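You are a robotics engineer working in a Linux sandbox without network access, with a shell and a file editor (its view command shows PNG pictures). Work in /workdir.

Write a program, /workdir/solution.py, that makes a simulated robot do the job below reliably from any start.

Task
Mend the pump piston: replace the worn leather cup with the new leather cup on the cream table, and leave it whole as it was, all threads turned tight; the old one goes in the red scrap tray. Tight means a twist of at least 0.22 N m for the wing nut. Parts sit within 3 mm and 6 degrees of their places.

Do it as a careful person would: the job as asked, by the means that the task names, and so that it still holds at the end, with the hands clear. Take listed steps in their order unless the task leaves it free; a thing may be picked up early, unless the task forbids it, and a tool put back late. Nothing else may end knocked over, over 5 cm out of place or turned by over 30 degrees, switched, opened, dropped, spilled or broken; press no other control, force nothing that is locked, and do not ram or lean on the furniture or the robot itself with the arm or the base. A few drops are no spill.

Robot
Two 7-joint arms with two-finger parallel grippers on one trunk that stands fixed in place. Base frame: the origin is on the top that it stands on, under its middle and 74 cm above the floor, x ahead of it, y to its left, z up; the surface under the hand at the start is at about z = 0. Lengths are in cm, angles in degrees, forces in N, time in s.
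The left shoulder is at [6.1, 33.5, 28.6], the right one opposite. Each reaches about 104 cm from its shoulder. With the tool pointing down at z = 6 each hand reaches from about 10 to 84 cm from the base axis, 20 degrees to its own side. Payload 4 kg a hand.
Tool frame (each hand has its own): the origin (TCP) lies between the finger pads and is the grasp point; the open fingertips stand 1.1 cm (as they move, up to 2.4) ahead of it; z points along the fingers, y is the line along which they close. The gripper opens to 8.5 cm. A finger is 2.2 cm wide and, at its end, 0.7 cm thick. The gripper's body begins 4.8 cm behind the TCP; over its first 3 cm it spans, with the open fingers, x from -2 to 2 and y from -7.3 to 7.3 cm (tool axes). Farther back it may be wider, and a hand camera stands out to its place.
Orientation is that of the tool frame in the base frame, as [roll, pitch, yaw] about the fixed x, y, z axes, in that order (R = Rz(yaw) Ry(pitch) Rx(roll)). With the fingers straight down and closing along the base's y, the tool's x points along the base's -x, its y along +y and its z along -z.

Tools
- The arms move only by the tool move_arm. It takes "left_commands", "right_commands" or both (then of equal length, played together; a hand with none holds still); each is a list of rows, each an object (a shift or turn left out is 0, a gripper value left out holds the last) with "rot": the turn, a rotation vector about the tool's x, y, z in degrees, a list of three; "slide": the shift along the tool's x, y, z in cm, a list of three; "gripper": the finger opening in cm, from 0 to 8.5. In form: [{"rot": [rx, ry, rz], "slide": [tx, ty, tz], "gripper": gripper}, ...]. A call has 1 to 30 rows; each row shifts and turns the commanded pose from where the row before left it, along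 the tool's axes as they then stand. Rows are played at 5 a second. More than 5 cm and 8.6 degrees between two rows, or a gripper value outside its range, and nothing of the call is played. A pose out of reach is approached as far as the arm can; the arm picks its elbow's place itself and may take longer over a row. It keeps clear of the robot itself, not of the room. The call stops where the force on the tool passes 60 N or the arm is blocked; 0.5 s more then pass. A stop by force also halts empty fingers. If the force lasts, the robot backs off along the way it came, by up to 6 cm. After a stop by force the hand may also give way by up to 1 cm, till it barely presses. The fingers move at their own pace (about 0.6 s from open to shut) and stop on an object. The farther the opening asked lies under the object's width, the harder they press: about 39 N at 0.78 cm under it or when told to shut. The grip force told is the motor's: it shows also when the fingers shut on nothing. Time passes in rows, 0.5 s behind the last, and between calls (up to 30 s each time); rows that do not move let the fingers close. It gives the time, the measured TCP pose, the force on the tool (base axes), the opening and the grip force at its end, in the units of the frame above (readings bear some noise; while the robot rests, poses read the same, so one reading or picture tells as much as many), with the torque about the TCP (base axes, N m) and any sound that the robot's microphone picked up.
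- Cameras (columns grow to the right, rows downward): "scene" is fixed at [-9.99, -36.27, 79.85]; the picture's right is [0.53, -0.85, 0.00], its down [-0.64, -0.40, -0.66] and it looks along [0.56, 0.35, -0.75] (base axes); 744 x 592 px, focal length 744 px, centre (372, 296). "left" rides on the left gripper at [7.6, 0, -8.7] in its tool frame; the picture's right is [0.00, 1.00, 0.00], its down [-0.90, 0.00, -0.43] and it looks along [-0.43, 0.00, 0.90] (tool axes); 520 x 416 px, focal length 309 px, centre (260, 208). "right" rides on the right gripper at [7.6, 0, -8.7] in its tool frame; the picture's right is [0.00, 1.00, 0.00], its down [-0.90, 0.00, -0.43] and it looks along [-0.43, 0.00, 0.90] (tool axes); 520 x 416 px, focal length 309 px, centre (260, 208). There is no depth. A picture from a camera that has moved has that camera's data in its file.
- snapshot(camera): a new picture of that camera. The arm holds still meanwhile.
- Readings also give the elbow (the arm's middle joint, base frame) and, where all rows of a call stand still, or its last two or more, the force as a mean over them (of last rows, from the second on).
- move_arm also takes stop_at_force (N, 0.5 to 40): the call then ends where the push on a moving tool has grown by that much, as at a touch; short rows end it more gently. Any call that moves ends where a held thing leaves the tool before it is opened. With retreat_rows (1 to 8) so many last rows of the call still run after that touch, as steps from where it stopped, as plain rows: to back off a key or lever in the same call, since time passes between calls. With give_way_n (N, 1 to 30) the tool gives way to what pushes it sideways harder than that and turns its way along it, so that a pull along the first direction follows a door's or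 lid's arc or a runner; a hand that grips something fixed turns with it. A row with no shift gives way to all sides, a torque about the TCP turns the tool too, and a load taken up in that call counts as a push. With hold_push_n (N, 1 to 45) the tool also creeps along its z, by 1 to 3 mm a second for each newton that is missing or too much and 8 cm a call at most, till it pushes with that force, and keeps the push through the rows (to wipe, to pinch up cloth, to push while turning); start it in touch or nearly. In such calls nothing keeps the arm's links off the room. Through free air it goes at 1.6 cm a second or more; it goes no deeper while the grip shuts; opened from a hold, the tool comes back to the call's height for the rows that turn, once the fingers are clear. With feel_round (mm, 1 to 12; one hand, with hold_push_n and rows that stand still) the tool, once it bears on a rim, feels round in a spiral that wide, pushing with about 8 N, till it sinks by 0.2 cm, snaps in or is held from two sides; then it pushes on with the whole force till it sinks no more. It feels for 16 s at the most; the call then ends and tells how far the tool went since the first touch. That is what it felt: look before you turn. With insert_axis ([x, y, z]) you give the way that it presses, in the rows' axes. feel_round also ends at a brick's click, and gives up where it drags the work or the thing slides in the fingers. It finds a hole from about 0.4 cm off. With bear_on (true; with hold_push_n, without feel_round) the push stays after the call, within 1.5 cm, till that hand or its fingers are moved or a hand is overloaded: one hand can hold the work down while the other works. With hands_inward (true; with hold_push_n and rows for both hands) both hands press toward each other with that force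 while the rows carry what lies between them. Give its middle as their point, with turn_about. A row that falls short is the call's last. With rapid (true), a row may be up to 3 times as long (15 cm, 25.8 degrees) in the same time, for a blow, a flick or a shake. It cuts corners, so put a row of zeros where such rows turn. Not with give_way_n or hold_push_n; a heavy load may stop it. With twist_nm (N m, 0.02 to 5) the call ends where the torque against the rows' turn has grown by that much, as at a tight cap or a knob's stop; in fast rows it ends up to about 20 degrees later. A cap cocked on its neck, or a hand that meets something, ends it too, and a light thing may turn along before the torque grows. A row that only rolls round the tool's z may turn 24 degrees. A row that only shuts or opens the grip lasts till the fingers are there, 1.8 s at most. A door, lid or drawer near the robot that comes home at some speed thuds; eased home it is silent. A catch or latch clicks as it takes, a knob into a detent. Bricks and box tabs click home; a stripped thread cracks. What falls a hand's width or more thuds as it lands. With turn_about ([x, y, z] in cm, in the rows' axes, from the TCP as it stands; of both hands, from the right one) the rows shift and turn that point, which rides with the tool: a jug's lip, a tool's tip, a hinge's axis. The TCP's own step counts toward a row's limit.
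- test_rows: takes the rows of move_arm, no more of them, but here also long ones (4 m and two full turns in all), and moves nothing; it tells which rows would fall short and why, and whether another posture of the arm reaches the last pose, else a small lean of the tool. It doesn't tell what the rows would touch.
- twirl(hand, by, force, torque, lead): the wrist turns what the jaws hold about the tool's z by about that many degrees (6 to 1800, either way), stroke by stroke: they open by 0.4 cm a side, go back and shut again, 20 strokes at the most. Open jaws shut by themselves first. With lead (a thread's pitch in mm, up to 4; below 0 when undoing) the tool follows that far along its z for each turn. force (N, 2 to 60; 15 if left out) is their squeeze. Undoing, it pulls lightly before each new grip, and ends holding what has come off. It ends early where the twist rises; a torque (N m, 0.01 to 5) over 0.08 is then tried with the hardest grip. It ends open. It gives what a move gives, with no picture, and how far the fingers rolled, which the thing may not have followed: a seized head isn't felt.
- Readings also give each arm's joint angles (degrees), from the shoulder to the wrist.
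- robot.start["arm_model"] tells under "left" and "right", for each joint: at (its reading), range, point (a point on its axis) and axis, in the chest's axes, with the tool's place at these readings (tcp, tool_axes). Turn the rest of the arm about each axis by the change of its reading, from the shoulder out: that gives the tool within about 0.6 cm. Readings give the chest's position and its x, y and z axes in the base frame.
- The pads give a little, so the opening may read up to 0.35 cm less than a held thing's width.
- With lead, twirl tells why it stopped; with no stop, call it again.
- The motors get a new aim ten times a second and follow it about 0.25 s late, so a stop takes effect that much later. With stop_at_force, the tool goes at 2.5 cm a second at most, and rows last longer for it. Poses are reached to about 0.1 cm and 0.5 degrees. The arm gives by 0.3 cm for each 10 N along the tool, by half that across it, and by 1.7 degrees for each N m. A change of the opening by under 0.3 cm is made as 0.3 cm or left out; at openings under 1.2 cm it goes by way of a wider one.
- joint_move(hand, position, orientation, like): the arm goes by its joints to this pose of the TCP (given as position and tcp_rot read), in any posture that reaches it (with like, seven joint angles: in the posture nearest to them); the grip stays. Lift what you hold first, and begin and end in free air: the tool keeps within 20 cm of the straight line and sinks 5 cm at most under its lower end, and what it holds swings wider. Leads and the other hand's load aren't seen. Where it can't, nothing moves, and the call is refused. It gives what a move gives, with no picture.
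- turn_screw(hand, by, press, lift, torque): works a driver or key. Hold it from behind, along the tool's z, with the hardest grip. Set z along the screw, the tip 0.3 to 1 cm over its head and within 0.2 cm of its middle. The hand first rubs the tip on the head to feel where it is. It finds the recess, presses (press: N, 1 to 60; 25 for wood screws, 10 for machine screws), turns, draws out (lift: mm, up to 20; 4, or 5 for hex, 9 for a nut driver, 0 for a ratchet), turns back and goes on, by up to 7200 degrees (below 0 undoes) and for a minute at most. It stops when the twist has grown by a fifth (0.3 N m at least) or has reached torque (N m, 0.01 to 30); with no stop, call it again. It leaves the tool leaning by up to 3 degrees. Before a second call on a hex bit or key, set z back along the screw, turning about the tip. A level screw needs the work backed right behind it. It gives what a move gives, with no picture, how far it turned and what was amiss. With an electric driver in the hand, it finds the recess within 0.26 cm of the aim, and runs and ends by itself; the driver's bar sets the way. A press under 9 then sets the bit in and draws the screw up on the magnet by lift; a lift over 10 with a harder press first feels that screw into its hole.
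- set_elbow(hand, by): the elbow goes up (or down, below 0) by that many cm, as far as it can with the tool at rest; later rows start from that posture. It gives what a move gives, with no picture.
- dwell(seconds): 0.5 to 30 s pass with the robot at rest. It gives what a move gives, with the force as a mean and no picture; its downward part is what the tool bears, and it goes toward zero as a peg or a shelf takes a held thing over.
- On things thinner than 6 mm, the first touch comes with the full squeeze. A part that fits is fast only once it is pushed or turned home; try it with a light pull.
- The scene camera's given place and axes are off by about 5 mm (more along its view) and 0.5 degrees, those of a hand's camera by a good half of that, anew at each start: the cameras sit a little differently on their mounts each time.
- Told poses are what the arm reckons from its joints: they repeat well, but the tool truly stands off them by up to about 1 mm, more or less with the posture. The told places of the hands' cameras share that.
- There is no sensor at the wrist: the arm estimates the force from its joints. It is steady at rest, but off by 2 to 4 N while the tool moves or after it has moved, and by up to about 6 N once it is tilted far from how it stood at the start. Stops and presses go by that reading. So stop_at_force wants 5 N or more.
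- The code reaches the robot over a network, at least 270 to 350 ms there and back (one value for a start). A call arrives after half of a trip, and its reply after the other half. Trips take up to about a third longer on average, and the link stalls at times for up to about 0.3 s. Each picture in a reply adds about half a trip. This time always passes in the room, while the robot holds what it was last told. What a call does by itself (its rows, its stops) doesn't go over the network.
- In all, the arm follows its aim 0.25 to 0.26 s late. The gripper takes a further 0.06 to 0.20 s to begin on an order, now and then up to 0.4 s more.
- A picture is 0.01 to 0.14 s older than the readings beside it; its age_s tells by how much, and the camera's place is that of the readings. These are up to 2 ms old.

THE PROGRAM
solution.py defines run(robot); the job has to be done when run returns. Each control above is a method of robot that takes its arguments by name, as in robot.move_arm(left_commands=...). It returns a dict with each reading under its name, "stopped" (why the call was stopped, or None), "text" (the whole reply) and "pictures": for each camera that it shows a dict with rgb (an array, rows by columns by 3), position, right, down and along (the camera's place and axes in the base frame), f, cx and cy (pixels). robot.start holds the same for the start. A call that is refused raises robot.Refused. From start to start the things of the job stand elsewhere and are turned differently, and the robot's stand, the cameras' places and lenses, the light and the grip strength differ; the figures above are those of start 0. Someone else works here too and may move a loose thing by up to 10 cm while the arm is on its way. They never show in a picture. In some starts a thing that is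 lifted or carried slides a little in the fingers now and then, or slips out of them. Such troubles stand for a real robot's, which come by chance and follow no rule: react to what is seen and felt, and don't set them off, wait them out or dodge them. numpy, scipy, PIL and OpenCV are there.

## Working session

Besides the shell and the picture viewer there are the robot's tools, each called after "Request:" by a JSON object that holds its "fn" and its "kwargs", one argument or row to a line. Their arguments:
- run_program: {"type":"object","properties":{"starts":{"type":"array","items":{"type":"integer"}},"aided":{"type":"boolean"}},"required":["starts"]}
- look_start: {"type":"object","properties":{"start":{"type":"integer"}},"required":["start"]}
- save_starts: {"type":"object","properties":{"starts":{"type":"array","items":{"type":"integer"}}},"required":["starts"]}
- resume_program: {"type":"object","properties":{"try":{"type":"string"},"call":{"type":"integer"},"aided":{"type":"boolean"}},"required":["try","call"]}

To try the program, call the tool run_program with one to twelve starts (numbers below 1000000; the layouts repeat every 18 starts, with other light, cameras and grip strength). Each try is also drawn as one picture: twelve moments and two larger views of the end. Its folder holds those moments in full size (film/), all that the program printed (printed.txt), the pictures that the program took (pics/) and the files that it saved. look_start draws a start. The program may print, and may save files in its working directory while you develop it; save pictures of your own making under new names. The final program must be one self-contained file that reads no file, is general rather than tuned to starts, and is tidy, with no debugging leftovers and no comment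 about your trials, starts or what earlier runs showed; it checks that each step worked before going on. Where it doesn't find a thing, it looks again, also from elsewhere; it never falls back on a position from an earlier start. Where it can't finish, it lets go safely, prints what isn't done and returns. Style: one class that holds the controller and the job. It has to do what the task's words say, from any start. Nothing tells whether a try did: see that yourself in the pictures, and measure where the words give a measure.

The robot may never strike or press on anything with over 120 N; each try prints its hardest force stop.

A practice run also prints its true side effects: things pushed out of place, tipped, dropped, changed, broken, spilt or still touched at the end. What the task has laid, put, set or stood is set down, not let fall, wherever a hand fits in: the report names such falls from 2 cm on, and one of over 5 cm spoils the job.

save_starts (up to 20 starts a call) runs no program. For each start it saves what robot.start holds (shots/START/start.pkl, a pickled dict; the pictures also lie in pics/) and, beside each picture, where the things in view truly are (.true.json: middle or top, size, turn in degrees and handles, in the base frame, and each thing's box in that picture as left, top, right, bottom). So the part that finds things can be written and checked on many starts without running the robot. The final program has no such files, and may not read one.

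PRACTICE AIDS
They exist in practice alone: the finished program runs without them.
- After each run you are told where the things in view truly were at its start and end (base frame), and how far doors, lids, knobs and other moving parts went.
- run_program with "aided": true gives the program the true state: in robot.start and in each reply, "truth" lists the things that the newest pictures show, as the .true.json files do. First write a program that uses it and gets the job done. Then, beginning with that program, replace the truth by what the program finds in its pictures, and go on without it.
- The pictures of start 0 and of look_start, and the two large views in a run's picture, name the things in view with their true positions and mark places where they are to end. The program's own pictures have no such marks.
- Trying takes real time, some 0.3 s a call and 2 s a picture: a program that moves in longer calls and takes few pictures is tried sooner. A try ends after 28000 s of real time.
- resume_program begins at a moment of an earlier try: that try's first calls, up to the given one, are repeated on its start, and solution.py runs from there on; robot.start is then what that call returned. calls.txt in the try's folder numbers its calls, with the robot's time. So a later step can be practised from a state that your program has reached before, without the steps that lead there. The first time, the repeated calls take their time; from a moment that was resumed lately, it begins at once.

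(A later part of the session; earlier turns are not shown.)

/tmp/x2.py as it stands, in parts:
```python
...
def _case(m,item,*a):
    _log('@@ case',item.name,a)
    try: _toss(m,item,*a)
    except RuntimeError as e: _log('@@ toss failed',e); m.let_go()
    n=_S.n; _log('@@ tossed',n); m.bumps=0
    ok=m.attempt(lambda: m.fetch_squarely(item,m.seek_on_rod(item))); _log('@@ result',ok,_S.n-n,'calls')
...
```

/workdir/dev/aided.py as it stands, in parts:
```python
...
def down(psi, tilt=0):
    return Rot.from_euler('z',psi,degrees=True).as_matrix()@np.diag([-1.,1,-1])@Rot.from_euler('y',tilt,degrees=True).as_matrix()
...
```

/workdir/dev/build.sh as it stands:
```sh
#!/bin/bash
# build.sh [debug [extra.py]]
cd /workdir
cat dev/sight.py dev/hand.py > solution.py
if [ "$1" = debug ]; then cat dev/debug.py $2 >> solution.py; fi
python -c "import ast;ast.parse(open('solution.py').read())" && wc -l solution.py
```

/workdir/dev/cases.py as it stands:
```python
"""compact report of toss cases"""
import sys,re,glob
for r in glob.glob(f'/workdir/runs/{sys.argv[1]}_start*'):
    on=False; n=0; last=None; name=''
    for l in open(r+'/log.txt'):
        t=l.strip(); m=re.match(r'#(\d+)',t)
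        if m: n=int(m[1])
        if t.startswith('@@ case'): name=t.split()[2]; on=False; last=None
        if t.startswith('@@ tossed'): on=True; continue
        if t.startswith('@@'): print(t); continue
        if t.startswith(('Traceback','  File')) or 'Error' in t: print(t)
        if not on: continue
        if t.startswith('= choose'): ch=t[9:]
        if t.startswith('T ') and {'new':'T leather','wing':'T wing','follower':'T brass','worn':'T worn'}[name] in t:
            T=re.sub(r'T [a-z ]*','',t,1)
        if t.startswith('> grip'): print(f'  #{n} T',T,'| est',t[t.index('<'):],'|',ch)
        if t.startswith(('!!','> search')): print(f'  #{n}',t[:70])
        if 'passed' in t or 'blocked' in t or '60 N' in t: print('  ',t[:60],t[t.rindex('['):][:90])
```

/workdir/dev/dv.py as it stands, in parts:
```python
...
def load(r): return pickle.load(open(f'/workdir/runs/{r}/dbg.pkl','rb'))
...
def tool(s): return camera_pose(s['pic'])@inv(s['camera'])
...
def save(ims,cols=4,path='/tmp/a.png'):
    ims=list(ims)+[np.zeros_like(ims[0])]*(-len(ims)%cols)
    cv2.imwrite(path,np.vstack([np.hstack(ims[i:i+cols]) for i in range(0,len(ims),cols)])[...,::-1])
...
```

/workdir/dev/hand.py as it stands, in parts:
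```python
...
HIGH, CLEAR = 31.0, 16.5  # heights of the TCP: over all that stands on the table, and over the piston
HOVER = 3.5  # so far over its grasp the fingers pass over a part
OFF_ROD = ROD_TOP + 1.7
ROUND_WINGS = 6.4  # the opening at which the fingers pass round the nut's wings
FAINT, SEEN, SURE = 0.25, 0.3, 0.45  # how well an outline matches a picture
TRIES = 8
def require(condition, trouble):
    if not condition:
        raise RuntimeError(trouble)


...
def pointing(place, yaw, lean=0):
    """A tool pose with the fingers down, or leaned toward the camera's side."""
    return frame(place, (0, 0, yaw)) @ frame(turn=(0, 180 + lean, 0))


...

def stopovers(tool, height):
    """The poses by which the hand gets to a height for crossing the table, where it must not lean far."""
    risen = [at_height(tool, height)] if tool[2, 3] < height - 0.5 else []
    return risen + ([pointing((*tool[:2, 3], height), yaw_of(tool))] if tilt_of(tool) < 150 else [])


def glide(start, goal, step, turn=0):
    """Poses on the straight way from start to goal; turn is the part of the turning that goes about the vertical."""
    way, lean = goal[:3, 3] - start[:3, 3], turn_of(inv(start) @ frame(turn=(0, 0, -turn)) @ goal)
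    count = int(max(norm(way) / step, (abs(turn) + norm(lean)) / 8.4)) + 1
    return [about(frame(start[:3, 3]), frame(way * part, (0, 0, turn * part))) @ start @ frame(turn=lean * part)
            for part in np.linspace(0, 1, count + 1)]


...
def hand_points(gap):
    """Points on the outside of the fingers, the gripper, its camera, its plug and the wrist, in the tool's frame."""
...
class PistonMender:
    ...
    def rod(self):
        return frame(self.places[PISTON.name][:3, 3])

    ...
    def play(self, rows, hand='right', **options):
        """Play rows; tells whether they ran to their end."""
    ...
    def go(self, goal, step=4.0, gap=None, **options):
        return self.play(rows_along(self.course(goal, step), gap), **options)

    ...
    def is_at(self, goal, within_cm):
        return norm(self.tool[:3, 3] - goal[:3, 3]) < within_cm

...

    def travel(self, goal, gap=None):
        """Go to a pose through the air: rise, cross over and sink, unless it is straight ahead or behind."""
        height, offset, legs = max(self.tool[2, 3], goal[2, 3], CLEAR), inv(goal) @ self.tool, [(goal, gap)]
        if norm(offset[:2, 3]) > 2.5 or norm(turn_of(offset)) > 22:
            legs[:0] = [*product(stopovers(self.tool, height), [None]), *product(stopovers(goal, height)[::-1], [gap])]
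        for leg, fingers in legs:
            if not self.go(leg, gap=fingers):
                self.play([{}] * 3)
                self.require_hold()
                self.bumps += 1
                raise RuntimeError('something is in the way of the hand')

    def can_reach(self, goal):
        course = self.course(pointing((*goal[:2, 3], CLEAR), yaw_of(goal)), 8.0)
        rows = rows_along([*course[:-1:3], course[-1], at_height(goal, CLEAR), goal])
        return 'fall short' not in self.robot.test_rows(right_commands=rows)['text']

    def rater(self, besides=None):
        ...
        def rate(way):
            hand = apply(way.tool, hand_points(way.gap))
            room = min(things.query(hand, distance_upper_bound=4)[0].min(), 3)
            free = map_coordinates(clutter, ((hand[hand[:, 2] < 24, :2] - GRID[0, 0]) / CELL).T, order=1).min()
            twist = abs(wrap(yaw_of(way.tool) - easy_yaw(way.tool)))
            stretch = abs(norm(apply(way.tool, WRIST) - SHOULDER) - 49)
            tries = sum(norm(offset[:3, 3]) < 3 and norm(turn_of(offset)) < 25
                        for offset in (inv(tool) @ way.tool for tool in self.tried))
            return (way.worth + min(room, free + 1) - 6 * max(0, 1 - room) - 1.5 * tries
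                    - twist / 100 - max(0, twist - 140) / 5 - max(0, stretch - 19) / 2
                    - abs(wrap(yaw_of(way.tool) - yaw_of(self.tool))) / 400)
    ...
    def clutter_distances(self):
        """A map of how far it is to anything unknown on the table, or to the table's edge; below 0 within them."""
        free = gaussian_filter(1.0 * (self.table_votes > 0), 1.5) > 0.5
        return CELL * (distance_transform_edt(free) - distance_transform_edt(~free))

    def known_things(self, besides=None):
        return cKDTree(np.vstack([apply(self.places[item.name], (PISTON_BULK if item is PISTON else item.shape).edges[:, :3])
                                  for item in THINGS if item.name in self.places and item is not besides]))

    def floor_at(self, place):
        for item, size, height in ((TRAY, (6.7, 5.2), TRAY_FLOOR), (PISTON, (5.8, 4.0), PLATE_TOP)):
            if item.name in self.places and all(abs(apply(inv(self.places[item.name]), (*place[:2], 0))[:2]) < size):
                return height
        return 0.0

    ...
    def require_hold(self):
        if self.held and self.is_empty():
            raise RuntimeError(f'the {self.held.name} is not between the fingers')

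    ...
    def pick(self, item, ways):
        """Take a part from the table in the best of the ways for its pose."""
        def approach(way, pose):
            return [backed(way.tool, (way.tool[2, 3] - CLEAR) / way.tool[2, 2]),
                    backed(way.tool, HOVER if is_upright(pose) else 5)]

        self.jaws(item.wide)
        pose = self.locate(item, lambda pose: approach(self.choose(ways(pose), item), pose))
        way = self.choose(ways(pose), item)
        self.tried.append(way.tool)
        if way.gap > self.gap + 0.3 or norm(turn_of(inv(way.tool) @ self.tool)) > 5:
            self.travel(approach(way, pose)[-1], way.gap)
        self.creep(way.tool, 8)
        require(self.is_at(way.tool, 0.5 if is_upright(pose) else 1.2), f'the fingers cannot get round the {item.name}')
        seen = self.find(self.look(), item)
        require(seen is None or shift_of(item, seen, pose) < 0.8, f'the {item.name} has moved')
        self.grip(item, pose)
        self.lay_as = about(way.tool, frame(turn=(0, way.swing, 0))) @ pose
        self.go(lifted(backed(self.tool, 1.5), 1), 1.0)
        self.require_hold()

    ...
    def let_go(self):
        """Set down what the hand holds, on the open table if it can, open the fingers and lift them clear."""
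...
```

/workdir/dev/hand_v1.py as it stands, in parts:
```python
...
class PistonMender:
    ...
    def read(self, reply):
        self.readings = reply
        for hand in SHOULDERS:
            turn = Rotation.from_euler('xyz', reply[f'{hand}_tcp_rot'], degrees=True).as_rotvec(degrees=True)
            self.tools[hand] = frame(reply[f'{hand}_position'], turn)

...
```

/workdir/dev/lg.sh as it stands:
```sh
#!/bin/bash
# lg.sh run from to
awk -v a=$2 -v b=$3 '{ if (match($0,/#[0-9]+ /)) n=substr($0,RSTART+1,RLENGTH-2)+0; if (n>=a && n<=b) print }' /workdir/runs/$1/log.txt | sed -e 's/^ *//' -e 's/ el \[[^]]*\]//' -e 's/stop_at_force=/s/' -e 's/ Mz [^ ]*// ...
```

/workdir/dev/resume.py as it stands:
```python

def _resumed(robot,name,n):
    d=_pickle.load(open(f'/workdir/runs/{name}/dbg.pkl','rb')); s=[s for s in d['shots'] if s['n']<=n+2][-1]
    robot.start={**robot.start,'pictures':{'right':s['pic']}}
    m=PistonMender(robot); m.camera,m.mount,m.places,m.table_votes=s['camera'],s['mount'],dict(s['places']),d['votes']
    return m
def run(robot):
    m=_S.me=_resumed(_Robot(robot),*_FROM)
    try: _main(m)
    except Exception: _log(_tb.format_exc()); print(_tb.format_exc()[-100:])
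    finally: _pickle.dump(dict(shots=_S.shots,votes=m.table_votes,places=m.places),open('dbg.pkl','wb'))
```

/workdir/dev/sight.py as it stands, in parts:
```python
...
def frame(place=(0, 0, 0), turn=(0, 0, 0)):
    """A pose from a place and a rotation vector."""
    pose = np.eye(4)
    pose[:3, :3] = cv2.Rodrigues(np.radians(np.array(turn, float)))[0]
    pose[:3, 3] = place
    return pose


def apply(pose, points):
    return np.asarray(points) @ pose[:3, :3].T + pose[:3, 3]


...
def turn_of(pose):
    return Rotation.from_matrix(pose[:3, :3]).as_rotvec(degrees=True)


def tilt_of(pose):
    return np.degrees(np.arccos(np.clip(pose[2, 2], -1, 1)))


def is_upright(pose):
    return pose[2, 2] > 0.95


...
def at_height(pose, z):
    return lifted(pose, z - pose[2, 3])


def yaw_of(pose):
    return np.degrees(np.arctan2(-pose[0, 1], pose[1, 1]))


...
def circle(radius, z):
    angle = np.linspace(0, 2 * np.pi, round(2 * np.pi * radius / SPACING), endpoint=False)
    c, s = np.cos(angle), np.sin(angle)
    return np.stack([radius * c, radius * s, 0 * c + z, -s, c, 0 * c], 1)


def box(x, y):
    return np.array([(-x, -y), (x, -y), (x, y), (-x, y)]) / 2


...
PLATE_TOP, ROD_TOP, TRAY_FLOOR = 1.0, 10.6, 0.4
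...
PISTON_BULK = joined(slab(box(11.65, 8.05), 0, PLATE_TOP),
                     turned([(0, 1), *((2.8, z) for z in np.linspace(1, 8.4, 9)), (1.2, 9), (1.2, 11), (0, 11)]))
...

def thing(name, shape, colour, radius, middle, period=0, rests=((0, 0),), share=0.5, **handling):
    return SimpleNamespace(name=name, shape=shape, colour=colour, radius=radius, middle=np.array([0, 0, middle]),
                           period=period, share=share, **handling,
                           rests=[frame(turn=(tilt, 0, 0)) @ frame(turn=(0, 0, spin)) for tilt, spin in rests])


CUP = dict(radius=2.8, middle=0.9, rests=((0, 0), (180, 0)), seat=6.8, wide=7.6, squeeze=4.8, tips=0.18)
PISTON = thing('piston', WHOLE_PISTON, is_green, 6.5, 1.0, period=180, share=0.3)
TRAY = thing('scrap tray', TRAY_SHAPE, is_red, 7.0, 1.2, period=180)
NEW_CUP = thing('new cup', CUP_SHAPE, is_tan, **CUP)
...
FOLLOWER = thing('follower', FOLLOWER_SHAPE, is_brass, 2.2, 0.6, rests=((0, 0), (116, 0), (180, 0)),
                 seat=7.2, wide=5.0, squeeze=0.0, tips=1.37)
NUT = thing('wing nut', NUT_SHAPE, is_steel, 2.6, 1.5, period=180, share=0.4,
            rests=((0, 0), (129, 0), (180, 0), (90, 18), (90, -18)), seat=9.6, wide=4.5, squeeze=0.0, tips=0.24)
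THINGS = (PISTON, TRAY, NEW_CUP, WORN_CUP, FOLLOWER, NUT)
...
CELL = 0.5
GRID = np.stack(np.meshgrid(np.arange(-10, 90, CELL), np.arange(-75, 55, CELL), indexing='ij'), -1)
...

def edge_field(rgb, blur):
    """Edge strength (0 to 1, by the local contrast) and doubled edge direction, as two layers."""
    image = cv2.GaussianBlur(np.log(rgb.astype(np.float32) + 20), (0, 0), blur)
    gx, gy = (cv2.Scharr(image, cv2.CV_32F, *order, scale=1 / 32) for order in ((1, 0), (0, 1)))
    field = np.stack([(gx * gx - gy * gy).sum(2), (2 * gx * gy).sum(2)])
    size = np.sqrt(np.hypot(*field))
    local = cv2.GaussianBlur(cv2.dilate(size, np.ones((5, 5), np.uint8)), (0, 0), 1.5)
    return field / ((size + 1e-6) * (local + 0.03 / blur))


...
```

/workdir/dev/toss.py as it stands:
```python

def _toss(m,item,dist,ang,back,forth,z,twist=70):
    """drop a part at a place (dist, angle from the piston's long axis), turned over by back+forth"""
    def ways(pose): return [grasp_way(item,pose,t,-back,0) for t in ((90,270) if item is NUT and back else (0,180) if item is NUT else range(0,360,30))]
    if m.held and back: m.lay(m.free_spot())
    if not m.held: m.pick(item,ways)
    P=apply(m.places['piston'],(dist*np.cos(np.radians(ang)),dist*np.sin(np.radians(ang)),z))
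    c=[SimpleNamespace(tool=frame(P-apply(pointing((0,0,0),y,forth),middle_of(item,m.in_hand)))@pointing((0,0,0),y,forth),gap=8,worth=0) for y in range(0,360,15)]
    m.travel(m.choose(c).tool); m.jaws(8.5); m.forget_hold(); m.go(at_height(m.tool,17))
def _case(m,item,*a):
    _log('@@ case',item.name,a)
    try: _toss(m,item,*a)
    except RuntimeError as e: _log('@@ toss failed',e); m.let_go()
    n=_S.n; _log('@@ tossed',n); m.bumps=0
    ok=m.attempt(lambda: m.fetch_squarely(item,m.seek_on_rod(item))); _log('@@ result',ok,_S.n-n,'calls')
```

```bash
cd /workdir && python dev/cases.py 019
```

```text
@@ case wing nut (7, -90, 0, 0, 12)
  #33 T [34.0, 1.8, 0.9] y 160.0 t 129 | est <34.34,2.65,1.48 y159 t129.0> | way<33.92,1.56,2.33 y-36 t180.0> g5.4 w-1.2 s0
  #58 T [54.2, -14.2, 0.9] y 7.0 t 129 | est <54.31,-15.25,1.48 y5 t129.0> | way<54.16,-13.46,2.33 y-85 t138.0> g6.9 w3.5 s99
  #84 T [52.7, -15.1, 1.1] y -82.0 t 0 | est <52.69,-15.12,0.00 y98 t0.0> | way<52.69,-15.12,2.64 y-82 t180.0> g4.5 w-0.0 s0
@@ result True 68 calls
@@ case wing nut (4.5, 180, 0, 0, 13)
  #106 T [45.2, -15.2, 1.0] y 138.0 t 90 | est <44.54,-15.90,1.04 y49 t90.0> | way<45.53,-14.76,2.37 y139 t180.0> g4.8 w-0.0 s0
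  #130 T [54.0, -14.9, 1.0] y 141.0 t 90 | est <53.36,-15.67,1.04 y52 t90.0> | way<54.44,-14.29,2.31 y-128 t169.0> g6.8 w3.5 s68
  #155 T [53.3, -15.0, 1.1] y 79.0 t 0 | est <53.31,-14.98,0.00 y79 t0.0> | way<53.31,-14.98,2.64 y79 t180.0> g4.5 w-0.0 s0
@@ result True 65 calls
@@ case wing nut (5, 90, 0, 20, 13)
  #182 T [56.8, -22.7, 0.9] y -141.0 t 129 | est <56.26,-21.97,1.48 y-142 t129.0> | way<57.35,-23.39,2.33 y128 t138.0> g6.9 w3.5 s99
  #208 T [52.3, -15.6, 1.1] y -79.0 t 0 | est <52.31,-15.57,0.00 y101 t0.0> | way<52.31,-15.57,2.64 y-79 t180.0> g4.5 w-0.0 s0
@@ result True 47 calls
@@ case wing nut (9, 0, 0, 0, 13)
  #231 T [31.1, -6.4, 1.1] y -135.0 t 0 | est <31.07,-6.38,0.00 y46 t0.0> | way<31.07,-6.38,2.64 y1 t180.0> g5.8 w-2.5 s0
  #255 T [54.1, -15.0, 1.1] y -35.0 t 0 | est <54.09,-15.00,0.00 y144 t0.0> | way<54.09,-15.00,2.64 y-36 t180.0> g4.5 w-0.0 s0
@@ result True 41 calls
@@ case wing nut (4, -45, 0, 0, 13)
  #278 T [32.9, 0.0, 1.1] y 174.0 t 0 | est <32.98,0.05,0.00 y-6 t0.0> | way<32.98,0.05,2.64 y-81 t180.0> g6.9 w-2.5 s0
  #301 T [54.0, -15.0, 1.1] y 99.0 t 0 | est <54.03,-14.92,0.00 y99 t0.0> | way<54.03,-14.92,2.64 y99 t180.0> g4.5 w-0.0 s0
@@ result True 40 calls
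@@ case wing nut (14, -90, 0, 55, 6)
  #334 T [42.3, 9.1, 1.1] y -150.0 t 0 | est <42.29,9.16,0.00 y31 t0.0> | way<41.72,8.82,2.87 y-149 t160.0> g4.5 w-2.0 s0
  #356 T [54.0, -15.0, 1.1] y -164.0 t 0 | est <54.02,-14.94,0.00 y17 t0.0> | way<54.02,-14.94,2.64 y-163 t180.0> g4.5 w-0.0 s0
@@ result True 48 calls
/workdir/dev/cases.py:15: DeprecationWarning: 'count' is passed as positional argument
  T=re.sub(r'T [a-z ]*','',t,1)
```

```bash
cd /workdir && sed -i "s/'',t,1)/'',t,count=1)/" dev/cases.py; cat dev/resume.py dev/toss.py > /tmp/x2.py; cat >> /tmp/x2.py <<'E'
_FROM=('016_start2',156)
def _main(m):
    for a in [(16,-90,40,60,5),(14,-90,0,60,14),(7,-90,0,0,13),(5,180,0,20,13),(16,-90,40,68,16)]:
        _case(m,FOLLOWER,*a)
    m.let_go()
    for a in [(16,-45,40,68,6),(6.5,90,0,0,13),(6,0,0,20,13),(14,-45,0,60,14)]:
        _case(m,NEW_CUP,*a)
    m.let_go()
    for a in [(4.5,0,0,20,4),(4.3,-90,0,30,3.5),(5.8,180,0,20,3.5)]:
        _case(m,NUT,*a)
    m.let_go()
E
dev/build.sh debug /tmp/x2.py
```

```text
1237 solution.py
```

Request:
{"fn": "resume_program", "kwargs": {
  "try": "016_start2",
  "call": 156,
  "aided": true
}}

```text
start 2: the program ran to its end; ended at 1606 s after 738 calls; force stops 1, the hardest at 63 N; side effects: yd pump follower was dropped, not set down; picture: runs/020_start2/film.png
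truly, at the start (base frame, cm): leather cup middle [40.0, -6.5, 5.0], turned 0.0 degrees; piston spacer middle [40.0, -6.5, 5.7], turned 0.0 degrees; leather cup middle [47.1, 1.5, 0.8], turned 131.0 degrees; brass follower middle [40.0, -6.5, 8.4], turned 0.0 degrees; wing nut middle [40.0, -6.5, 10.6], turned 0.0 degrees; worn leather cup middle [40.0, -6.5, 7.6], turned 0.0 degrees; pump scrap top [67.0, -1.5, 0.4], turned 0.0 degrees; leaflet middle [51.5, 21.4, 13.3], turned -10.0 degrees
truly, at the end (base frame, cm): leather cup middle [40.0, -6.6, 5.0], turned 1.0 degrees; piston spacer middle [40.0, -6.5, 5.7], turned 3.0 degrees; leather cup middle [26.0, -15.0, 0.8], turned 69.0 degrees; brass follower middle [26.0, 1.1, 1.2], turned -17.0 degrees; wing nut middle [52.1, -16.8, 1.1], turned -119.0 degrees; worn leather cup middle [66.7, -1.2, 1.2], turned 30.0 degrees; pump scrap top [67.0, -1.5, 0.4], turned 0.0 degrees; red scrap tray middle [67.0, -1.5, 1.2], turned 0.0 degrees; leaflet middle [52.2, 22.6, 13.3], turned -13.0 degrees
Setback: the fingers cannot get round the follower.
Setback: something is in the way of the hand.
Setback: the fingers cannot get round the new cup.
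```

```bash
cd /workdir && python dev/cases.py 020 | cut -c1-150 | uniq
```

```text
@@ case follower (16, -90, 40, 60, 5)
  #41 T [38.8, 6.6, 1.6] y -45.0 t 117 | est <39.15,7.68,2.12 y159 t116.0> | way<38.96,7.17,2.26 y159 t180.0> g6.0 w-0.0 s0
  #66 T [26.4, 1.1, 1.6] y 75.0 t 116 | est <25.43,1.02,2.12 y-81 t116.0> | way<26.41,1.17,2.46 y-171 t143.0> g6.2 w3.5 s94
  #93 T [25.8, 1.0, 1.2] y 98.0 t 0 | est <25.82,1.09,-0.00 y-0 t0.0> | way<25.82,1.09,3.77 y-120 t180.0> g6.2 w0.0 s0
@@ result True 70 calls
@@ case follower (14, -90, 0, 60, 14)
  #119 T [44.1, 6.2, 1.2] y 45.0 t 0 | est <44.05,6.18,-0.00 y-0 t0.0> | way<44.05,6.18,3.77 y120 t180.0> g6.2 w0.0 s0
@@ result True 19 calls
@@ case follower (7, -90, 0, 0, 13)
  #141 T [41.7, 0.2, 1.2] y 143.0 t 0 | est <41.65,0.18,-0.00 y-0 t0.0> | way<41.65,0.18,3.77 y-135 t180.0> g6.2 w0.0 s0
@@ result True 17 calls
@@ case follower (5, 180, 0, 20, 13)
  #163 T [56.3, -5.1, 1.2] y 47.0 t 0 | est <56.28,-5.02,-0.00 y-0 t0.0> | way<56.28,-5.02,3.77 y-165 t180.0> g6.2 w0.0 s0
@@ result True 17 calls
@@ case follower (16, -90, 40, 68, 16)
  #214 !! the fingers cannot get round the follower
  #228 T [30.9, 14.1, 1.6] y 112.0 t 117 | est <29.90,13.97,2.12 y-78 t116.0> | way<30.47,13.85,2.51 y-78 t160.0> g6.0 w-2.0 s0
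  #253 T [26.2, 0.5, 1.6] y 33.0 t 116 | est <25.74,1.43,2.12 y-153 t116.0> | way<26.19,0.55,2.46 y117 t143.0> g6.2 w3.5 s94
  #280 T [26.4, 1.6, 1.2] y 13.0 t 0 | est <26.37,1.73,-0.00 y-0 t0.0> | way<26.37,1.73,3.77 y180 t180.0> g6.2 w0.0 s0
@@ result True 84 calls
@@ case new cup (16, -45, 40, 68, 6)
  #332 T [32.1, 3.6, 0.8] y 174.0 t 0 | est <32.07,3.60,0.00 y-0 t0.0> | way<32.07,3.60,2.24 y-120 t180.0> g7.6 w0.0 s0
@@ result True 19 calls
@@ case new cup (6.5, 90, 0, 0, 13)
  #356 T [39.9, -13.1, 1.2] y 155.0 t 10 | est <39.78,-13.04,1.60 y-180 t180.0> | way<40.08,-13.55,2.27 y120 t138.0> g7.6 w3.5 s110
  #382 T [28.9, -17.7, 0.8] y 176.0 t 0 | est <28.92,-17.64,0.00 y-0 t0.0> | way<28.92,-17.64,2.24 y-150 t180.0> g7.6 w0.0 s0
@@ result True 44 calls
@@ case new cup (6, 0, 0, 20, 13)
   #413 r4 980.2 [33.77, -5.34, 7.49] y-99 l5 F [-1.6, 0.2, 3.6 ['stops so far: 1, the hardest at 63 N', 'stopped in row 4 (right hand): the force on 
  #414 !! something is in the way of the hand
  #431 !! the fingers cannot get round the new cup
  #449 T [33.5, -6.5, 1.5] y -172.0 t 17 | est <33.72,-6.37,0.00 y-0 t0.0> | way<33.17,-6.37,2.49 y180 t160.0> g7.6 w-2.0 s0
  #472 T [26.0, -15.1, 0.8] y 129.0 t 0 | est <26.02,-15.00,0.00 y-0 t0.0> | way<26.02,-15.00,2.24 y-135 t180.0> g7.6 w0.0 s0
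@@ result True 84 calls
@@ case new cup (14, -45, 0, 60, 14)
  #503 T [29.7, 3.4, 1.0] y -172.0 t 5 | est <29.86,3.53,0.00 y-0 t0.0> | way<29.86,3.53,2.24 y-150 t180.0> g7.6 w0.0 s0
@@ result True 24 calls
@@ case wing nut (4.5, 0, 0, 20, 4)
  #568 T [34.5, -6.3, 1.9] y -1.0 t 0 | est <34.32,-6.23,1.00 y-1 t0.0> | way<33.65,-6.22,3.87 y-1 t160.0> g4.5 w-2.0 s0
  #590 T [52.0, -17.0, 1.1] y -152.0 t 0 | est <51.95,-16.92,0.00 y28 t0.0> | way<51.95,-16.92,2.64 y-152 t180.0> g4.5 w-0.0 s0
@@ result True 57 calls
@@ case wing nut (4.3, -90, 0, 30, 3.5)
  #622 T [42.0, 0.1, 0.9] y -180.0 t 129 | est <41.98,-0.63,1.48 y1 t129.0> | way<41.97,0.53,2.13 y-89 t180.0> g6.9 w-0.0 s0
  #647 T [51.7, -17.0, 0.9] y 73.0 t 129 | est <50.72,-16.57,1.48 y-107 t129.0> | way<52.44,-17.09,2.33 y163 t138.0> g6.9 w3.5 s99
  #673 T [50.9, -16.7, 1.1] y 92.0 t 0 | est <50.93,-16.63,-0.00 y92 t0.0> | way<50.93,-16.63,2.64 y-88 t180.0> g4.5 w-0.0 s0
@@ result True 76 calls
@@ case wing nut (5.8, 180, 0, 20, 3.5)
  #700 T [45.5, -6.3, 1.9] y 166.0 t 0 | est <45.66,-6.20,1.00 y166 t0.0> | way<46.33,-6.18,3.87 y-179 t160.0> g4.5 w-3.2 s0
  #723 T [52.0, -17.0, 1.1] y 166.0 t 0 | est <52.02,-16.92,-0.00 y166 t0.0> | way<52.02,-16.92,2.64 y166 t180.0> g4.5 w-0.0 s0
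@@ result True 44 calls
```

```bash
cd /workdir && dev/lg.sh 020_start2 202 216 140 | grep -v identify; echo; dev/lg.sh 020_start2 405 432 140 | grep -v identify; python - <<'E'
import pickle
d=pickle.load(open('/workdir/runs/020_start2/dbg.pkl','rb')); last=None
for s in d['shots']:
    t=s['truth'].get('leaflet')
    if t and (t['centre'],t['yaw'])!=last: last=(t['centre'],t['yaw']); print(s['n'],t)
E
```

```text
#202 r10 648.5 [41.64,6.59,16.94] y-60 l0 F [-0.3,2.1,0.3] g 5.04 0.0 j7 38.3 
#203 r26 654.5 [40.0,9.3,16.57] y120 l29 F [-0.1,-1.4,-0.2] g 5.04 0.0 j7 -96.3 
T brass follower [30.9,14.1,1.6] y 112.0 t 117
= choose way<30.34,14.09,2.24 y13 t180.0> g6.2 w-0.0 s0
#206 r30 663.1 [31.38,13.43,16.43] y-17 l4 F [0.6,1.2,-0.1] g 5.04 0.1 j7 61.5 
#207 r5 665.0 [30.23,14.01,16.46] y13 l0 F [-0.8,0.3,0.2] g 5.04 0.1 j7 89.3 
= choose way<30.36,14.00,2.24 y12 t180.0> g6.2 w-0.0 s0
#210 r4 668.0 [30.33,14.01,7.2] y12 l0 F [0.4,-0.1,0.7] g 5.04 0.1 j7 84.4 
= locate -> <29.87,13.93,2.12 y-75 t116.0>
= choose way<30.39,14.06,2.24 y15 t180.0> g6.2 w-0.0 s0
#213 r2 670.8 [30.43,14.21,7.25] y14 l0 F [-0.6,0.6,1.7] g 6.24 0.0 j7 86.8 
#214 r12 673.6 [30.38,14.02,3.52] y15 l0 F [-0.4,0.5,-0.4] g 6.24 0.1 j7 85.8 s8 ['stopped in row 10 touch
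!! the fingers cannot get round the follower
> let_go
#215 r1 674.8 [30.41,14.09,3.64] y15 l0 F [-0.8,-0.4,2.5] g 7.84 0.0 j7 85.5 
#216 r27 681.1 [30.29,14.06,16.34] y15 l0 F [-0.8,1.8,0.5] g 7.84 0.0 j7 91.5 s15 
> pick follower fn

= choose way<33.39,-6.39,2.24 y-90 t180.0> g7.6 w0.0 s0
#407 r4 969.3 [29.41,-5.42,16.53] y-15 l42 F [-0.3,0.3,2.5] g 7.64 0.0 j7 39.4 
#408 r6 971.5 [29.35,-5.5,16.48] y-15 l1 F [-0.3,0.2,1.7] g 7.64 0.0 j7 98.8 
#409 r11 974.5 [33.39,-6.4,16.46] y-90 l0 F [-2.0,0.7,0.3] g 7.64 0.0 j7 38.9 
#410 r4 976.7 [33.74,-6.22,7.55] y-91 l4 F [-5.9,-6.3,37.4] g 8.08 13.8 j7 30.4 
= choose way<33.54,-6.73,2.24 y-105 t180.0> g7.6 w0.0 s0
#413 r4 980.2 [33.77,-5.34,7.49] y-99 l5 F [-1.6,0.2,3.6] g 8.52 2.0 j7 21.3 ['stops so far: 1,the hardest at 63 N','stopped in row 4 (right
#414 r3 981.6 [33.81,-5.33,7.61] y-99 l4 F [-0.3,1.1,5.3] g 8.36 2.2 j7 22.5 ['stops so far: 1,the hardest at 63 N']
!! something is in the way of the hand
> let_go
#415 r1 983.5 [33.72,-5.35,7.69] y-99 l5 F [-1.8,1.5,3.1] g 8.28 0.6 j7 22.3 ['stops so far: 1,the hardest at 63 N']
#416 r19 988.1 [33.87,-5.33,16.28] y-99 l4 F [0.5,0.7,0.0] g 8.28 0.0 j7 27.1 s15 ['stops so far: 1,the hardest at 63 N']
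> pick new cup fn
#417 r1 989.3 [33.88,-5.33,16.27] y-99 l4 F [0.5,0.7,0.0] g 7.6 0.0 j7 27.1 ['stops so far: 1,the hardest at 63 N']
> locate new cup fn
= choose way<33.54,-6.73,2.24 y-105 t180.0> g7.6 w0.0 s0
#419 r3 991.2 [33.53,-6.71,16.54] y-105 l0 F [0.7,0.8,0.5] g 7.56 0.1 j7 27.1 ['stops so far: 1,the hardest at 63 N']
= choose way<32.97,-6.40,2.27 y-0 t138.0> g7.6 w3.5 s110
#422 r14 996.0 [29.67,-6.49,16.54] y-0 l0 F [0.4,-0.4,1.0] g 7.6 0.1 j7 115.0 ['stops so far: 1,the hardest at 63 N']
#423 r7 998.5 [29.62,-6.39,16.49] y0 l42 F [0.6,2.3,2.6] g 7.6 0.1 j7 34.1 ['stops so far: 1,the hardest at 63 N']
#424 r4 1000.3 [29.57,-6.34,6.02] y-0 l42 F [0.8,2.1,4.1] g 7.56 0.0 j7 -1.7 ['stops so far: 1,the hardest at 63 N']
= locate -> <33.61,-6.37,0.00 y-0 t0.0>
= choose way<33.61,-6.37,2.24 y-90 t180.0> g7.6 w0.0 s0
#427 r4 1004.0 [29.54,-6.42,16.55] y-0 l42 F [0.5,0.4,2.8] g 7.6 0.1 j7 33.4 ['stops so far: 1,the hardest at 63 N']
#428 r6 1006.6 [29.64,-6.29,16.6] y0 l0 F [-0.9,-0.4,0.4] g 7.6 0.0 j7 105.1 ['stops so far: 1,the hardest at 63 N']
#429 r12 1009.8 [33.56,-6.45,16.46] y-90 l0 F [-0.4,0.4,0.5] g 7.6 0.2 j7 32.7 ['stops so far: 1,the hardest at 63 N']
#430 r4 1011.9 [33.97,-6.35,7.57] y-91 l5 F [-7.8,-7.1,39.8] g 8.04 12.8 j7 20.9 ['stops so far: 1,the hardest at 63 N']
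#431 r12 1013.3 [33.99,-6.34,7.68] y-91 l5 F [0.1,0.4,7.3] g 7.76 2.5 j7 19.9 s8 ['stops so far: 1,the hardest at 63 N','stopped in row 2 to
!! the fingers cannot get round the new cup
> let_go
#432 r1 1015.3 [33.86,-6.38,7.67] y-91 l6 F [-1.4,0.1,0.3] g 8.52 0.1 j7 19.6 ['stops so far: 1,the hardest at 63 N']
6 {'name': 'leaflet', 'centre': [51.5, 21.4, 13.3], 'size': [42.0, 19.3, 26.5], 'yaw': -10.0, 'tilt': 0, 'foot_top_z': [0.0, 26.5]}
204 {'name': 'leaflet', 'centre': [51.7, 21.7, 13.3], 'size': [42.0, 19.3, 26.5], 'yaw': -11.0, 'tilt': 0, 'foot_top_z': [0.0, 26.5]}
220 {'name': 'leaflet', 'centre': [52.2, 22.6, 13.3], 'size': [42.0, 19.3, 26.5], 'yaw': -13.0, 'tilt': 0, 'foot_top_z': [0.0, 26.5]}
```

```bash
cd /workdir && dev/lg.sh 013_start1 160 170 200 | grep -v identify | head -24; cat > /tmp/t9.py <<'E'
exec(open('/workdir/dev/dv.py').read())
ims=[]
for r in ('2','13','11','4'):
    d=load('016_start'+r); votes=d['votes']
    free = gaussian_filter(1.0 * (votes > 0), 1.5) > 0.5
    im=np.dstack([free*200+40]*3).astype(np.uint8); im=cv2.resize(im,None,fx=2,fy=2,interpolation=0)
    px=lambda p:(int((p[1]+75)*4),int((p[0]+10)*4))
    t=d['shots'][10]['truth'].get('leaflet') or d['shots'][-1]['truth']['leaflet']
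    c=apply(frame((*t['centre'][:2],0),(0,0,t['yaw'])),np.c_[box(*t['size'][:2]),np.zeros(4)])
    cv2.polylines(im,[np.array([px(p) for p in c])],True,(255,0,0),1)
    for k,p in d['places'].items(): cv2.circle(im,px(p[:2,3]),6,(0,120,255),-1)
    cv2.circle(im,px((0,0)),6,(0,255,0),-1)
    ims.append(im[::-1,::-1])
save(ims,2)
E
python /tmp/t9.py
```

```text
#160 r12 361.9 [45.05,-1.64,16.04] y-140 l0 F [-0.5,0.0,-3.0] g 2.35 33.7 j7 -2.4 s15 
> check_grip
T brass follower [45.0,-1.6,13.5] y -1.0 t 0
T worn leather cup [45.0,-1.5,7.6] y -1.0 t 0
= fit (<45.09,-1.70,12.26 y-0 t0.5>,0.68) in tool <-0.01,-0.05,3.73 y-141 t179.4>
= check_grip -> True
= take_off -> True
> free_spot
= free_spot -> [30.0,1.0,0.0]
> lay [30.0,1.0,0.0]
#162 r2 364.2 [45.05,-1.64,16.54] y-140 l0 F [-0.2,-0.5,-3.5] g 2.35 33.9 j7 -2.4 
#163 r5 366.2 [30.01,1.09,16.55] y-126 l1 F [0.3,0.2,-1.7] g 2.35 33.5 j7 -5.9 
#164 r4 367.9 [30.19,1.0,7.74] y-125 l0 F [1.0,-1.1,-1.0] g 2.35 33.7 j7 -8.6 
> check_grip
T brass follower [30.1,1.0,5.1] y 14.0 t 0
= fit (<30.17,0.85,3.90 y15 t0.6>,0.64) in tool <-0.04,-0.06,3.75 y-141 t179.7>
= check_grip -> True
#166 r8 370.4 [30.12,1.01,5.97] y-125 l0 F [-0.5,-0.2,-0.5] g 0.0 26.4 j7 -9.1 s10 ['stopped in row 4 (right hand): the held thing left the tool
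#167 r20 373.6 [30.11,1.04,4.8] y-125 l0 F [0.6,-0.6,-0.7] g 0.0 26.2 j7 -9.5 s6 ['stopped in row 11 touch
= lay -> False
> on_rod follower
#168 r5 375.5 [30.11,0.98,17.52] y-125 l1 F [-0.1,-0.4,-1.7] g 5.04 0.0 j7 -6.0 
#169 r5 377.4 [45.15,-1.67,17.49] y-141 l0 F [-1.0,-0.1,-1.3] g 5.04 0.2 j7 -3.1 
#170 r2 378.6 [45.09,-1.54,17.5] y-141 l0 F [-1.2,0.4,-1.2] g 5.04 0.0 j7 -2.9 
```

View /tmp/a.png

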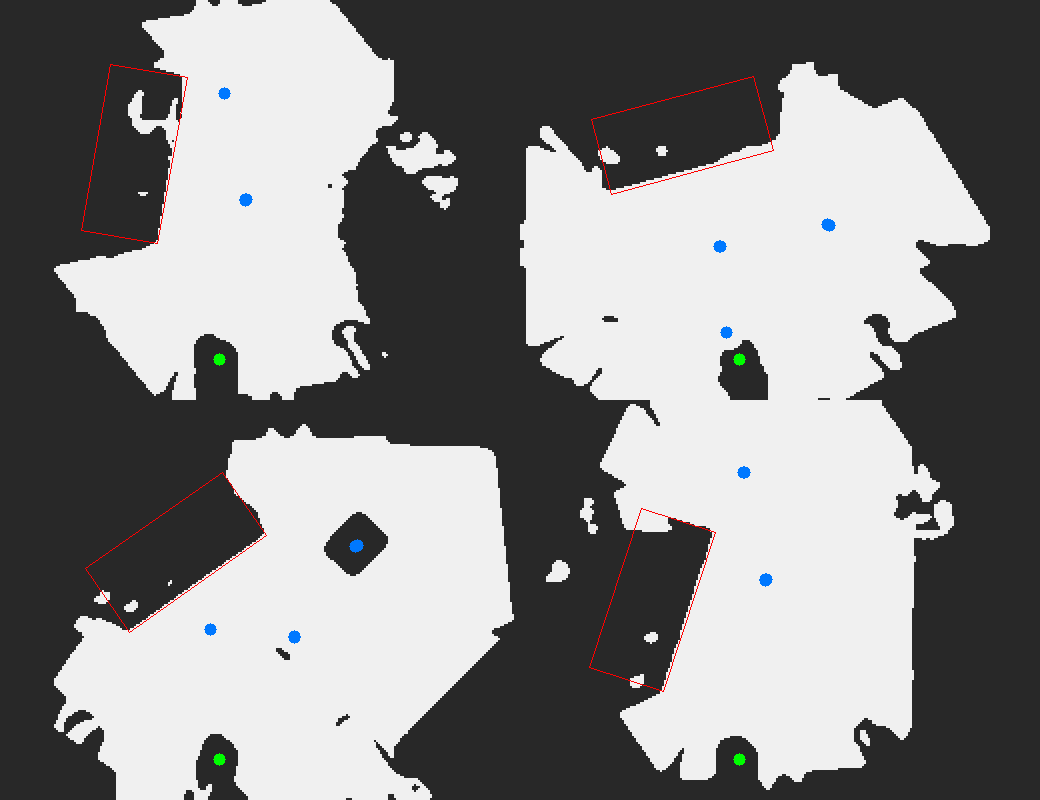

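```bash
cd /workdir && cat > dev/ed.py <<'E'
def sub(s,a,b,new):
    i=s.index(a); j=s.index(b,i) if b else len(s)
    return s[:i]+new+s[j:]
def rep(s,a,b):
    assert s.count(a)==1,(a,s.count(a)); return s.replace(a,b)
E
python - <<'E'
exec(open('dev/ed.py').read())
s=open('dev/hand.py').read()
s=sub(s,"def stopovers(","def glide(","")
s=sub(s,"    def travel(self","    def can_reach(",'''    def stopovers(self, tool, height):
        """The poses by which the hand gets to where it can turn freely: up, away from clutter, fingers down."""
        risen = at_height(tool, height)
        stops = [risen] if tool[2, 3] < height - 0.5 else []
        if height < HIGH - 3:
            shifts = np.linspace(0, self.rod[:2, 3] - tool[:2, 3], 12)
            shift = shifts[np.argmax(on_map(self.clutter_distances(), tool[:2, 3] + shifts).clip(max=TURNING_ROOM))]
            if shift.any():
                risen = frame((*shift, 0)) @ risen
                stops.append(risen)
        return stops + ([pointing(risen[:3, 3], yaw_of(tool))] if tilt_of(tool) < 150 else [])

    def travel(self, goal, gap=None):
        """Go to a pose through the air: rise, cross over and sink gently, unless it is straight ahead or behind."""
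        height, offset, legs = max(self.tool[2, 3], goal[2, 3], CLEAR), inv(goal) @ self.tool, [(goal, gap)]
        if norm(offset[:2, 3]) > 2.5 or norm(turn_of(offset)) > 22:
            legs[:0] = [*product(self.stopovers(self.tool, height), [None]),
                        *product(self.stopovers(goal, height)[::-1], [gap])]
        for leg, fingers in legs:
            guard = dict(step=1.0, stop_at_force=12) if leg[2, 3] < CLEAR - 1 else {}
            if not self.go(leg, gap=fingers, **guard):
                self.play([{}] * 3)
                self.require_hold()
                self.tried.append(goal)
                self.bumps += not guard
                raise RuntimeError('something is in the way of the hand')

''')
s=sub(s,"            hand = apply(way.tool, hand_points(way.gap))","            twist = abs(",'''            hand = apply(way.tool, hand_points(way.gap))
            room = min(things.query(hand, distance_upper_bound=4)[0].min(), 3)
            clashes = sum(solid(apply(inv(self.places[PISTON.name]), hand)).sum() for solid in PISTON_BULK.solids)
            free = on_map(clutter, hand[hand[:, 2] < 24]).min()
''')
s=rep(s,"tries = sum(norm(offset[:3, 3]) < 3 and","tries = sum(norm(offset[:2, 3]) < 3 and")
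s=rep(s,"- 6 * max(0, 1 - room) - 1.5 * tries","- 4 * max(0, 1 - room) - clashes - 1.5 * tries")
s=rep(s,"gaussian_filter(1.0 * (self.table_votes > 0), 1.5) > 0.5","gaussian_filter(1.0 * (self.table_votes > 0), 3) > 0.5")
s=rep(s,"OFF_ROD = ROD_TOP + 1.7\n","OFF_ROD = ROD_TOP + 1.7\nTURNING_ROOM = 11.0\n")
s=rep(s,"        require(self.is_at(way.tool, 0.5 if is_upright(pose) else 1.2), f'the fingers cannot get round the {item.name}')",
"        require(self.is_at(way.tool, 1.2 if way.worth else 0.5), f'the fingers cannot get round the {item.name}')")
s=sub(s,"    def known_things(","    def floor_at(",'''    def known_things(self, besides=None):
        return cKDTree(np.vstack([apply(self.places[item.name], item.bulk.edges[:, :3]) for item in THINGS
                                  if item.name in self.places and item is not besides]))

''')
s=s.replace("PISTON_BULK","PISTON.bulk")
open('dev/hand.py','w').write(s)
s=open('dev/sight.py').read()
s=rep(s,"def edge_field(",'''def on_map(layer, points):
    return map_coordinates(layer, ((points[:, :2] - GRID[0, 0]) / CELL).T, order=1)


def edge_field(''')
s=sub(s,"def thing(","CUP = dict(",'''def thing(name, shape, colour, radius, middle, period=0, rests=((0, 0),), share=0.5, bulk=None, **handling):
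    return SimpleNamespace(name=name, shape=shape, colour=colour, radius=radius, middle=np.array([0, 0, middle]),
                           period=period, share=share, bulk=bulk or shape, **handling,
                           rests=[frame(turn=(tilt, 0, 0)) @ frame(turn=(0, 0, spin)) for tilt, spin in rests])


''')
s=rep(s,"period=180, share=0.3)","period=180, share=0.3, bulk=PISTON_BULK)")
open('dev/sight.py','w').write(s)
E
dev/build.sh debug
```

```text
1215 solution.py
```

Request:
{"fn": "run_program", "kwargs": {
  "starts": [12,13,14,17],
  "aided": true
}}

```text
start 12: the program ran to its end; ended at 778 s after 364 calls; force stops 0; side effects: none; picture: runs/021_start12/film.png
truly, at the start (base frame, cm): leather cup middle [27.2, -22.3, 5.0], turned -45.0 degrees; piston spacer middle [27.2, -22.3, 5.7], turned -45.0 degrees; leather cup middle [12.8, 4.9, 0.8], turned -99.0 degrees; brass follower middle [27.2, -22.3, 8.4], turned -45.0 degrees; wing nut middle [27.2, -22.3, 10.6], turned -45.0 degrees; worn leather cup middle [27.2, -22.3, 7.6], turned -45.0 degrees; pump scrap top [49.9, -37.8, 0.4], turned -45.0 degrees; leaflet middle [51.6, -9.5, 13.3], turned -36.0 degrees; red scrap tray middle [49.9, -37.8, 1.2], turned -45.0 degrees
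truly, at the end (base frame, cm): leather cup middle [27.2, -22.3, 5.0], turned -46.0 degrees; piston spacer middle [27.2, -22.3, 5.7], turned -46.0 degrees; leather cup middle [27.2, -22.3, 7.6], turned -134.0 degrees; brass follower middle [27.3, -22.3, 8.4], turned -48.0 degrees; wing nut middle [27.2, -22.3, 10.6], turned -108.0 degrees; worn leather cup middle [49.8, -37.5, 1.2], turned -61.0 degrees; pump scrap top [49.9, -37.8, 0.4], turned -45.0 degrees; red scrap tray middle [49.9, -37.8, 1.2], turned -45.0 degrees; leaflet middle [51.6, -9.5, 13.3], turned -36.0 degrees
Setback: something is in the way under the follower.
The piston is mended and the worn cup lies in the tray.

start 13: the program ran to its end; ended at 704 s after 306 calls; force stops 0; side effects: none; picture: runs/021_start13/film.png
truly, at the start (base frame, cm): leather cup middle [28.5, 5.0, 5.0], turned -90.0 degrees; piston spacer middle [28.5, 5.0, 5.7], turned -90.0 degrees; leather cup middle [32.2, 18.9, 0.8], turned -154.0 degrees; brass follower middle [28.5, 5.0, 8.4], turned -90.0 degrees; wing nut middle [28.5, 5.0, 10.6], turned -90.0 degrees; worn leather cup middle [28.5, 5.0, 7.6], turned -90.0 degrees; pump scrap top [33.5, -22.0, 0.4], turned -90.0 degrees; red scrap tray middle [33.5, -22.0, 1.2], turned -90.0 degrees; leaflet middle [56.2, 14.3, 13.3], turned -75.0 degrees; pump barrel middle [65.9, -45.0, 10.8], turned -140.0 degrees
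truly, at the end (base frame, cm): leather cup middle [28.5, 5.0, 5.0], turned -90.0 degrees; piston spacer middle [28.5, 5.0, 5.7], turned -90.0 degrees; leather cup middle [28.5, 5.0, 7.6], turned -155.0 degrees; brass follower middle [28.5, 5.1, 8.4], turned -90.0 degrees; wing nut middle [28.5, 5.0, 10.6], turned -17.0 degrees; worn leather cup middle [33.6, -22.4, 1.2], turned -120.0 degrees; pump scrap top [33.5, -22.0, 0.4], turned -90.0 degrees; red scrap tray middle [33.5, -22.0, 1.2], turned -90.0 degrees
The piston is mended and the worn cup lies in the tray.

start 14: the program ran to its end; ended at 780 s after 378 calls; force stops 0; side effects: none; picture: runs/021_start14/film.png
truly, at the start (base frame, cm): leather cup middle [45.0, -1.5, 5.0], turned 0.0 degrees; piston spacer middle [45.0, -1.5, 5.7], turned 0.0 degrees; leather cup middle [34.0, -2.1, 0.8], turned 7.0 degrees; brass follower middle [45.0, -1.5, 8.4], turned 0.0 degrees; wing nut middle [45.0, -1.5, 10.6], turned 0.0 degrees; worn leather cup middle [45.0, -1.5, 7.6], turned 0.0 degrees; pump scrap top [72.0, 3.5, 0.4], turned 0.0 degrees; leaflet middle [38.8, 33.6, 13.3], turned -13.0 degrees
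truly, at the end (base frame, cm): leather cup middle [45.0, -1.5, 5.0], turned 0.0 degrees; piston spacer middle [45.0, -1.5, 5.7], turned 0.0 degrees; leather cup middle [45.0, -1.5, 7.6], turned -127.0 degrees; brass follower middle [45.0, -1.5, 8.4], turned -34.0 degrees; wing nut middle [45.0, -1.5, 10.6], turned -37.0 degrees; worn leather cup middle [72.2, 3.5, 1.2], turned 14.0 degrees; pump scrap top [72.0, 3.5, 0.4], turned 0.0 degrees; red scrap tray middle [72.0, 3.5, 1.2], turned 0.0 degrees
Setback: the follower is not between the fingers.
Setback: the wing nut is not between the fingers.
The piston is mended and the worn cup lies in the tray.

start 17: the program ran to its end; ended at 764 s after 331 calls; force stops 0; side effects: none; picture: runs/021_start17/film.png
truly, at the start (base frame, cm): leather cup middle [30.8, -25.8, 5.0], turned -45.0 degrees; piston spacer middle [30.8, -25.8, 5.7], turned -45.0 degrees; leather cup middle [16.4, -14.8, 0.8], turned -32.0 degrees; brass follower middle [30.8, -25.8, 8.4], turned -45.0 degrees; wing nut middle [30.8, -25.8, 10.6], turned -45.0 degrees; worn leather cup middle [30.8, -25.8, 7.6], turned -45.0 degrees; pump scrap top [53.4, -41.4, 0.4], turned -45.0 degrees; leaflet middle [52.6, -0.2, 13.3], turned -57.0 degrees; red scrap tray middle [53.4, -41.4, 1.2], turned -45.0 degrees
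truly, at the end (base frame, cm): leather cup middle [30.8, -25.8, 5.0], turned -45.0 degrees; piston spacer middle [30.8, -25.8, 5.7], turned -45.0 degrees; leather cup middle [30.8, -25.8, 7.6], turned -44.0 degrees; brass follower middle [30.7, -25.8, 8.4], turned -43.0 degrees; wing nut middle [30.8, -25.8, 10.6], turned -64.0 degrees; worn leather cup middle [53.4, -41.0, 1.2], turned -49.0 degrees; pump scrap top [53.4, -41.4, 0.4], turned -45.0 degrees; red scrap tray middle [53.4, -41.4, 1.2], turned -45.0 degrees
The piston is mended and the worn cup lies in the tray.
```

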